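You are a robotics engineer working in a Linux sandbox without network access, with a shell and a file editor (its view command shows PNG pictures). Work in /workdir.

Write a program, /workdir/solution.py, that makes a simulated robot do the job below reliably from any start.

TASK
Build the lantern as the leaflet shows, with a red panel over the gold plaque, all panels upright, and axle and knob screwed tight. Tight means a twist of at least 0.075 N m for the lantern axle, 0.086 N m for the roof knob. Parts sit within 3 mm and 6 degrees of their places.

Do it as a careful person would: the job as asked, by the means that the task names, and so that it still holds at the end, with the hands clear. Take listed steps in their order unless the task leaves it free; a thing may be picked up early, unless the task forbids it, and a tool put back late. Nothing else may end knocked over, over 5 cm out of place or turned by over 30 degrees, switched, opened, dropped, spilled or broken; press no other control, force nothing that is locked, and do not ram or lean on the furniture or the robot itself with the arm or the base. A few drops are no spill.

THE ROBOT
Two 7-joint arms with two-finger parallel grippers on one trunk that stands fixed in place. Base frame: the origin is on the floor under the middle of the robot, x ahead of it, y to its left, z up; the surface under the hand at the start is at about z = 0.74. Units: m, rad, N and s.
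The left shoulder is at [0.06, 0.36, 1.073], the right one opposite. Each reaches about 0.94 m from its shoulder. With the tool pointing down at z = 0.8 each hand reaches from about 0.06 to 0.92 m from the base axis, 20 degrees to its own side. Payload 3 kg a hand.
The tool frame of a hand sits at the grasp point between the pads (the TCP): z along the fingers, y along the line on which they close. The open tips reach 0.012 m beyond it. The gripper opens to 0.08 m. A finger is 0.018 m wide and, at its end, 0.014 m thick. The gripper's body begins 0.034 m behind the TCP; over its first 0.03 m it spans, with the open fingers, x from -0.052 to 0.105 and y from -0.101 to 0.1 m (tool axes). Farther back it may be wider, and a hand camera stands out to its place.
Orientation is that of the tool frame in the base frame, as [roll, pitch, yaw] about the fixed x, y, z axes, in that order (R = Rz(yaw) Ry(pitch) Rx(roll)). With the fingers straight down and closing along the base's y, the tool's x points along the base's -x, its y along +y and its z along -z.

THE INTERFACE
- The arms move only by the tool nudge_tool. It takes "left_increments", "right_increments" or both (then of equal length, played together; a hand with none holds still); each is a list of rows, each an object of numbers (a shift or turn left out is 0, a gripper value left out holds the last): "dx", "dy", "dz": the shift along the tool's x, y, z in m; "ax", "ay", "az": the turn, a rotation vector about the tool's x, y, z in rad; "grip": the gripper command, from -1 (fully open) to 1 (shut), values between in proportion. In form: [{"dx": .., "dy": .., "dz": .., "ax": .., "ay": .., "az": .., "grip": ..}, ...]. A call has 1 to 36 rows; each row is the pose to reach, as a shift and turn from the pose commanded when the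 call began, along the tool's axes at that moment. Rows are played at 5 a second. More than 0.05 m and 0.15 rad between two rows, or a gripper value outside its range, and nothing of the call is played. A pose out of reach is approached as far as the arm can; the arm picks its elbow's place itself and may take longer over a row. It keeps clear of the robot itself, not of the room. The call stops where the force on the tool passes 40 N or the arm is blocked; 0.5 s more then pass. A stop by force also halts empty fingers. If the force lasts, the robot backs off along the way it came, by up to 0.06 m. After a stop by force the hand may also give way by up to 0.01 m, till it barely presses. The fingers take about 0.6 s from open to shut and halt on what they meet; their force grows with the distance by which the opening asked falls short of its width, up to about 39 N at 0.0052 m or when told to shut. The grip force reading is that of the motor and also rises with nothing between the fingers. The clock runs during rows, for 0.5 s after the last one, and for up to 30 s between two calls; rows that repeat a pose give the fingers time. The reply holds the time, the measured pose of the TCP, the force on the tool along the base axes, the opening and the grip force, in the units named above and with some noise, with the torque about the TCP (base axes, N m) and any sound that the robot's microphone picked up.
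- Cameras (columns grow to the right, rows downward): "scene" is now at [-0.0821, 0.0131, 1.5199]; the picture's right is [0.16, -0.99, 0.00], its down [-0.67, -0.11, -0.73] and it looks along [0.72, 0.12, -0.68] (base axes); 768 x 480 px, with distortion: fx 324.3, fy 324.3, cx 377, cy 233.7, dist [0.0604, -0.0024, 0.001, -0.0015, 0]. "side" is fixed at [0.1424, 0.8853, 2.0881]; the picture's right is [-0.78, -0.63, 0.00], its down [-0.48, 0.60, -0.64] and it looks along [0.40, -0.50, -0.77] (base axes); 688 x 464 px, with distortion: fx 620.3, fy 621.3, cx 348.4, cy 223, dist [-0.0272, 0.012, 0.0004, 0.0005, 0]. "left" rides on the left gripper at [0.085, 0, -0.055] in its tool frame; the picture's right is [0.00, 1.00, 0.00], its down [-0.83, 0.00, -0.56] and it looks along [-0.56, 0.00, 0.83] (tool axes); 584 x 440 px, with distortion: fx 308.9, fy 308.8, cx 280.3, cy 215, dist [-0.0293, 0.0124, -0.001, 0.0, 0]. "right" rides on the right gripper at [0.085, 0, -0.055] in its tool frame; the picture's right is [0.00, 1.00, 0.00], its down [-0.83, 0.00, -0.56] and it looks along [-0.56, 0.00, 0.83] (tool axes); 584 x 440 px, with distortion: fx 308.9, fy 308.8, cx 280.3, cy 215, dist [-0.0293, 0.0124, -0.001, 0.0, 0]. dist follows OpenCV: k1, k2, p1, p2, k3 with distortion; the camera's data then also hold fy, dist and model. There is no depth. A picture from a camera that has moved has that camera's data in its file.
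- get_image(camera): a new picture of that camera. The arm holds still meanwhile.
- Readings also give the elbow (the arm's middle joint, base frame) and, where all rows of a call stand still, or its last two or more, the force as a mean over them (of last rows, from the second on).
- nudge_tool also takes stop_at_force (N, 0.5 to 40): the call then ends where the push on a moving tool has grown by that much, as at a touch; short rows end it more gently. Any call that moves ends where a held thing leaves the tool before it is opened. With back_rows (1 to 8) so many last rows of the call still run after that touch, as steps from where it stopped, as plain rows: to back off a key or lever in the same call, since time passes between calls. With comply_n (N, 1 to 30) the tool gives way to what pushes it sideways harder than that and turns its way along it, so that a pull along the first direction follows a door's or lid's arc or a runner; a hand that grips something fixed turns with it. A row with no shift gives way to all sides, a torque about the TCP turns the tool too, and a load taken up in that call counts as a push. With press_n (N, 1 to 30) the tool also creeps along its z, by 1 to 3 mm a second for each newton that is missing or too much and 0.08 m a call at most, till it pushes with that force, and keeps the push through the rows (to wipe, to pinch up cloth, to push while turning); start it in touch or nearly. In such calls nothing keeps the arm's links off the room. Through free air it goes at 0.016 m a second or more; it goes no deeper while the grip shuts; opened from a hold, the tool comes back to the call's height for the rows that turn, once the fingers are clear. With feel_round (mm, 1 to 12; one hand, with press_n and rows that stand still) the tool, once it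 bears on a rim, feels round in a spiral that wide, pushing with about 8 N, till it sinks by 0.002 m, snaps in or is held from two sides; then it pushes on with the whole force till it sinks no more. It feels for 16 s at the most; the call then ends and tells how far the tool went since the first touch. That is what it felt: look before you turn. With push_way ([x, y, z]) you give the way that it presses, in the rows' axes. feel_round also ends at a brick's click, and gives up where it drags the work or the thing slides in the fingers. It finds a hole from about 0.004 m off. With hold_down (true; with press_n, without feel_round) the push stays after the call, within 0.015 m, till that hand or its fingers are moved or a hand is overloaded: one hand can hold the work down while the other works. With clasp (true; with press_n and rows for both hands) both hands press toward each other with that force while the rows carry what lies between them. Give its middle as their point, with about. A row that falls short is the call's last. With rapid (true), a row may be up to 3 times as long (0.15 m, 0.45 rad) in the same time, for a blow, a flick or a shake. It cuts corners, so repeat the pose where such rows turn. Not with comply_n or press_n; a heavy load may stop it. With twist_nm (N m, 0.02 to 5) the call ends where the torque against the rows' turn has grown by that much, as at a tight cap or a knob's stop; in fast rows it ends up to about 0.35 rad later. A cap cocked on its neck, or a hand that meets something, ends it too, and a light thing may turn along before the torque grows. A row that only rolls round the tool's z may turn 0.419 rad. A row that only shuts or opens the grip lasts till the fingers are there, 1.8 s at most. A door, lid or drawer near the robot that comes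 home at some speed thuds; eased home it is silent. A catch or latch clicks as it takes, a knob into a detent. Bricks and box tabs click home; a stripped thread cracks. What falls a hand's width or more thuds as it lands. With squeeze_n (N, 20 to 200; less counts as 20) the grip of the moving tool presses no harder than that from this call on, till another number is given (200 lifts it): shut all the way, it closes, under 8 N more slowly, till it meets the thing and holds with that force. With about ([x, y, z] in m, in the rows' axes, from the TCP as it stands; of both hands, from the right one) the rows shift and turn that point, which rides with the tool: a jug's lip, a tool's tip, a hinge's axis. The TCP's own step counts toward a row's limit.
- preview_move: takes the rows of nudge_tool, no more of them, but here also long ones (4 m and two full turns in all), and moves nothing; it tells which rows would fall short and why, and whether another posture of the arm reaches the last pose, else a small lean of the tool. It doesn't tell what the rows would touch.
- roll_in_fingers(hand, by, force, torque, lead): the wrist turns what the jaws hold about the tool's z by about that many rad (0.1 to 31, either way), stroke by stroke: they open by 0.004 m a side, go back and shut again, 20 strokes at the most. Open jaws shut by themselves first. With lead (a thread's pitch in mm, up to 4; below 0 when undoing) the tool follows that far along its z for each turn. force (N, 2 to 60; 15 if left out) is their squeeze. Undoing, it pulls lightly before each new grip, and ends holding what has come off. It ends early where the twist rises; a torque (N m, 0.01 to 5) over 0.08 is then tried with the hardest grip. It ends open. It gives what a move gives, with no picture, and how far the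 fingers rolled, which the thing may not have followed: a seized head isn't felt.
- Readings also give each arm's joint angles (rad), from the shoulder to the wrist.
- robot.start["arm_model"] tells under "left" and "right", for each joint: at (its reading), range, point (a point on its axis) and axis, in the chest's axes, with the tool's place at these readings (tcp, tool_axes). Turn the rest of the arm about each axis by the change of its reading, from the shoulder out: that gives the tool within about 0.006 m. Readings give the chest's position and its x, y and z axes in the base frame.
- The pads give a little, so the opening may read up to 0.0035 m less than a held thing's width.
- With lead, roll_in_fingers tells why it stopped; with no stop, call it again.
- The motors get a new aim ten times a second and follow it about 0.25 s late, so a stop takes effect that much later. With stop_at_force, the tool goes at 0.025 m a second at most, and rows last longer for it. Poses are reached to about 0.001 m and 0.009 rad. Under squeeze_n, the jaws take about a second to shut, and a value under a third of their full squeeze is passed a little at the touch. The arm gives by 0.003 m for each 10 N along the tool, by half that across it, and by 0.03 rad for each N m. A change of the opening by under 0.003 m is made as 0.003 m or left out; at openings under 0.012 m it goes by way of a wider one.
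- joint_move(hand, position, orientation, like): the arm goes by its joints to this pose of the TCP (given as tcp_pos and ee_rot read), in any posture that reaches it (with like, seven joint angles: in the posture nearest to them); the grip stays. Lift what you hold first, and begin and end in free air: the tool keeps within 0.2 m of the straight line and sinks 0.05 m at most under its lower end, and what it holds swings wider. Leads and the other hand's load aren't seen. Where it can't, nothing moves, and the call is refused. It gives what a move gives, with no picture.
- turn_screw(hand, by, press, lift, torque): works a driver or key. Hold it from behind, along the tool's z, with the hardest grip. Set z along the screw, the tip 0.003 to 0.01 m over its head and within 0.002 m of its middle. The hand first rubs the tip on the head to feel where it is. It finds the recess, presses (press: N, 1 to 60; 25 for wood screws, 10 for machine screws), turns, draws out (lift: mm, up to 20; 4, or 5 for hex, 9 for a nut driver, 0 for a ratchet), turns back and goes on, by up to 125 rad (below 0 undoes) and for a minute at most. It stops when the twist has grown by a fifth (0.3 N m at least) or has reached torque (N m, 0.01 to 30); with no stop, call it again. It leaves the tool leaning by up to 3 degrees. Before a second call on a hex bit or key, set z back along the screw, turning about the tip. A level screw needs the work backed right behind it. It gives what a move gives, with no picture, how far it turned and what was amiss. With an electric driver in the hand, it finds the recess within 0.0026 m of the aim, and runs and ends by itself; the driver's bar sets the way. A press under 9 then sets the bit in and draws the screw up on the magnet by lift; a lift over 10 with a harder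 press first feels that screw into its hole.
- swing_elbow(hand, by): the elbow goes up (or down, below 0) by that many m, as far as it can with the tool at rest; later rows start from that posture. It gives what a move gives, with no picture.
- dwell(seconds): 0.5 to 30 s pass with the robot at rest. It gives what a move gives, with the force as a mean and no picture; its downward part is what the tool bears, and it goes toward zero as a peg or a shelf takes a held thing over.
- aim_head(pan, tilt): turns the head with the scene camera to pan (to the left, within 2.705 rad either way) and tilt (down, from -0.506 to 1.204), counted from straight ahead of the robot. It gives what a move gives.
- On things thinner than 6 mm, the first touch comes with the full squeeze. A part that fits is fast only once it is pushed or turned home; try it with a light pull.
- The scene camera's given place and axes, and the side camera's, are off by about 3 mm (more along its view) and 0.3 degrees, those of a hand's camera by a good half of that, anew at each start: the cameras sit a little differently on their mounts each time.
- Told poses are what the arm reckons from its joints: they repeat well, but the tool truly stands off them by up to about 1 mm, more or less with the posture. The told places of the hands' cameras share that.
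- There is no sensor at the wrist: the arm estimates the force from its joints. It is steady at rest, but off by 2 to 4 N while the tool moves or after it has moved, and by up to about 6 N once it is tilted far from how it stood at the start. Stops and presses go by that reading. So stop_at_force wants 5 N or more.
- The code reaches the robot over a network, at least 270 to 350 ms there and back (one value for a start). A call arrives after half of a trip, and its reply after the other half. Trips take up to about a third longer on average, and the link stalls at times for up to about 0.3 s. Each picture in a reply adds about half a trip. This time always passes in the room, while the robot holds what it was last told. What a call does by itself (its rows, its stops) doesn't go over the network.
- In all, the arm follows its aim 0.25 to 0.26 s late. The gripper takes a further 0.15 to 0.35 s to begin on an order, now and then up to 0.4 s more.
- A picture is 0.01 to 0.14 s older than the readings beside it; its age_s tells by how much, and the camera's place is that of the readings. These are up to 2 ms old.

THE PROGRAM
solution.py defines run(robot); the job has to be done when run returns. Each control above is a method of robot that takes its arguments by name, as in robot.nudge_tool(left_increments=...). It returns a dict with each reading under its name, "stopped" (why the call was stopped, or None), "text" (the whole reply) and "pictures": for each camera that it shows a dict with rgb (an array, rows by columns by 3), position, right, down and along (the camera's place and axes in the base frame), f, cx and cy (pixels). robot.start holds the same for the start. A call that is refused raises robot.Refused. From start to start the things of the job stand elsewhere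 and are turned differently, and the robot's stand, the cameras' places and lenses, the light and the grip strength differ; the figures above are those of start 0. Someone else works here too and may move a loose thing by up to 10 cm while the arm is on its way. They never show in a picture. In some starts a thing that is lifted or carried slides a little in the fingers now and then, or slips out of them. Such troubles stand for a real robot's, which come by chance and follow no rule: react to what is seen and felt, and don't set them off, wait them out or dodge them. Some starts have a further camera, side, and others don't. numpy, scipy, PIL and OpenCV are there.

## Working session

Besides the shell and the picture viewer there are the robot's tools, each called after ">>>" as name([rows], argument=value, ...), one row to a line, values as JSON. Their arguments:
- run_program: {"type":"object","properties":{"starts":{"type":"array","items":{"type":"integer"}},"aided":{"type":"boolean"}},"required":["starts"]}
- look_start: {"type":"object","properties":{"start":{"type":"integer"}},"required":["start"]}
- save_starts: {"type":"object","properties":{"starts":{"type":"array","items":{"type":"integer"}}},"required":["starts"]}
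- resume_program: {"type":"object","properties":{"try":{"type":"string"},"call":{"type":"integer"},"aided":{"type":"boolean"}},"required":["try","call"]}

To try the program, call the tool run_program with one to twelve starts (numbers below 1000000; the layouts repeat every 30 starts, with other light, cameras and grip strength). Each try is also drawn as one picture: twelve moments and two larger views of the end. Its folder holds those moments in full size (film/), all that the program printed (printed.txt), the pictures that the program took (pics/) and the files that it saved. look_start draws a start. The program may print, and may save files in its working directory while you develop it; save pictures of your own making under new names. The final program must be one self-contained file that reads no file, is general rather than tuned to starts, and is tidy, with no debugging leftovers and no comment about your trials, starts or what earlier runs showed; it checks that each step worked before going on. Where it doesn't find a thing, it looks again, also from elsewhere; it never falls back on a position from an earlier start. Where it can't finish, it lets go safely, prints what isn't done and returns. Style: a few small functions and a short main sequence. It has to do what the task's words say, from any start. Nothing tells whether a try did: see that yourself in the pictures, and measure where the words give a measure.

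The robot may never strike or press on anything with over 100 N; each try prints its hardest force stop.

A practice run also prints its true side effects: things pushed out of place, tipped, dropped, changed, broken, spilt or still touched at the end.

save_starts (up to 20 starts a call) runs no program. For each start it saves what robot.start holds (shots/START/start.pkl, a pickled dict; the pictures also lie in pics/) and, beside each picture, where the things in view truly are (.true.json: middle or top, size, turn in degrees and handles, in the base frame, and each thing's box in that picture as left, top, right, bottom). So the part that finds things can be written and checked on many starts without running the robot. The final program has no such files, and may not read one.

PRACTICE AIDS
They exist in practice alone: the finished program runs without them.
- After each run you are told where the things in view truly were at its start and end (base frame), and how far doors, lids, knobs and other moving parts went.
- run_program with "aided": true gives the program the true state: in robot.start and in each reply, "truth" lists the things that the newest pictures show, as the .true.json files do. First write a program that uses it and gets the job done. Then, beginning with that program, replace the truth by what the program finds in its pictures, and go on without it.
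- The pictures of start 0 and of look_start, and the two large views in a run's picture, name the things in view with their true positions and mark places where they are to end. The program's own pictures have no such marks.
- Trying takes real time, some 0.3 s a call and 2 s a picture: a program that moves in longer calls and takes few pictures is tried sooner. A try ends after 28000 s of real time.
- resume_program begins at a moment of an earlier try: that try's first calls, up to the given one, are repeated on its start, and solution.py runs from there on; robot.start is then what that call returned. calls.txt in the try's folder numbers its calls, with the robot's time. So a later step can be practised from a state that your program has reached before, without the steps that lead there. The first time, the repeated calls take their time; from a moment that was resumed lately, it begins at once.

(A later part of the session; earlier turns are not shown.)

View /workdir/tmp/a.png

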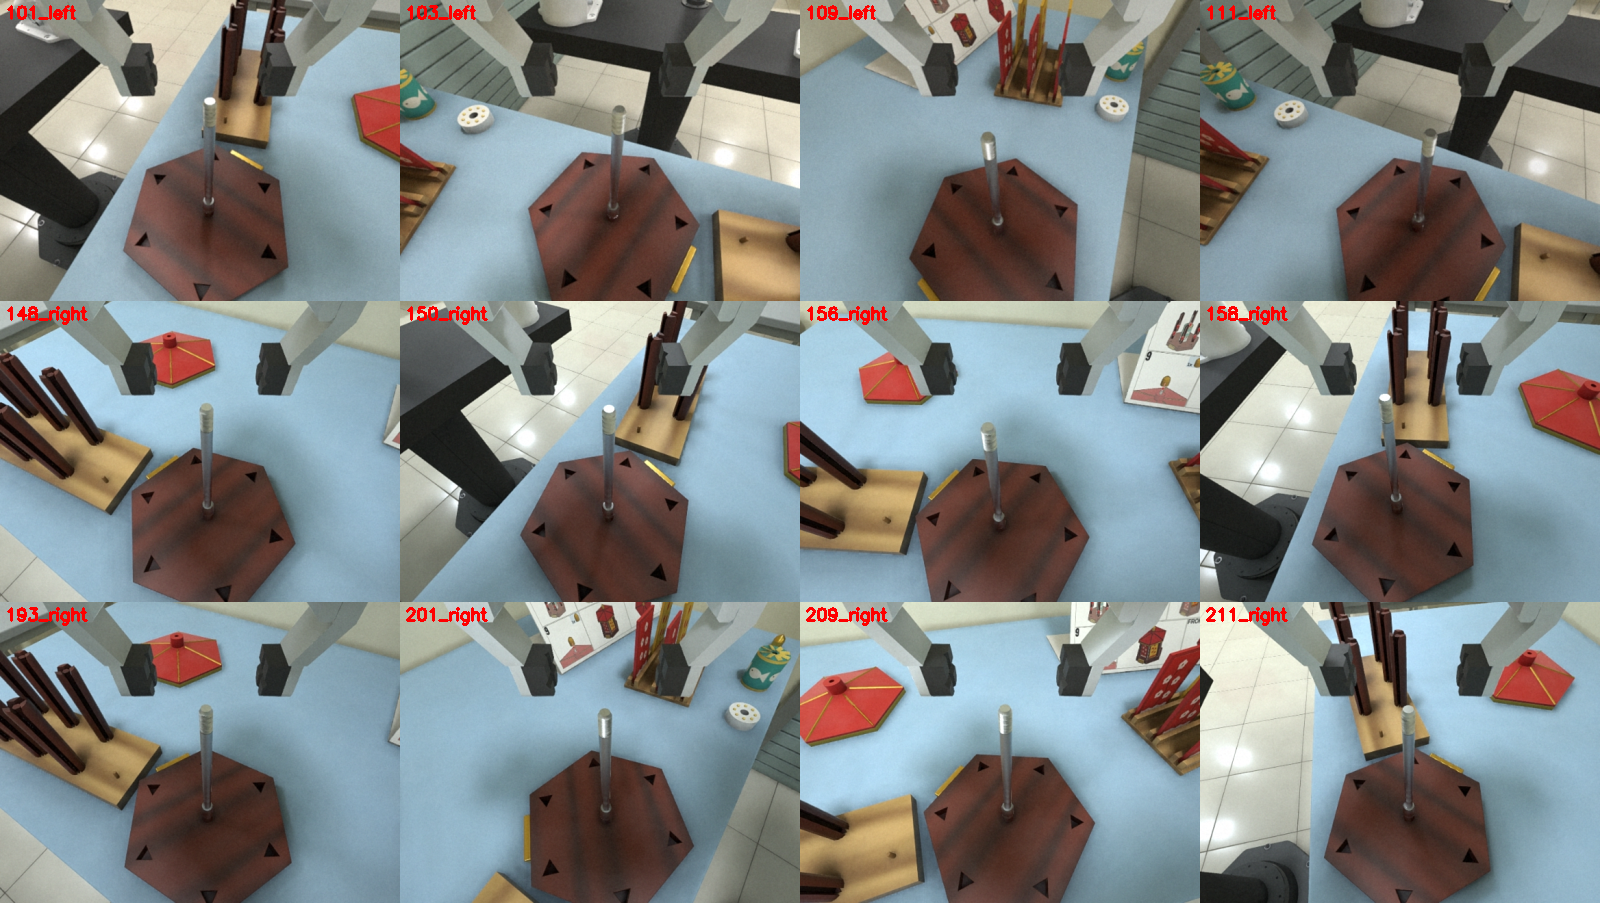

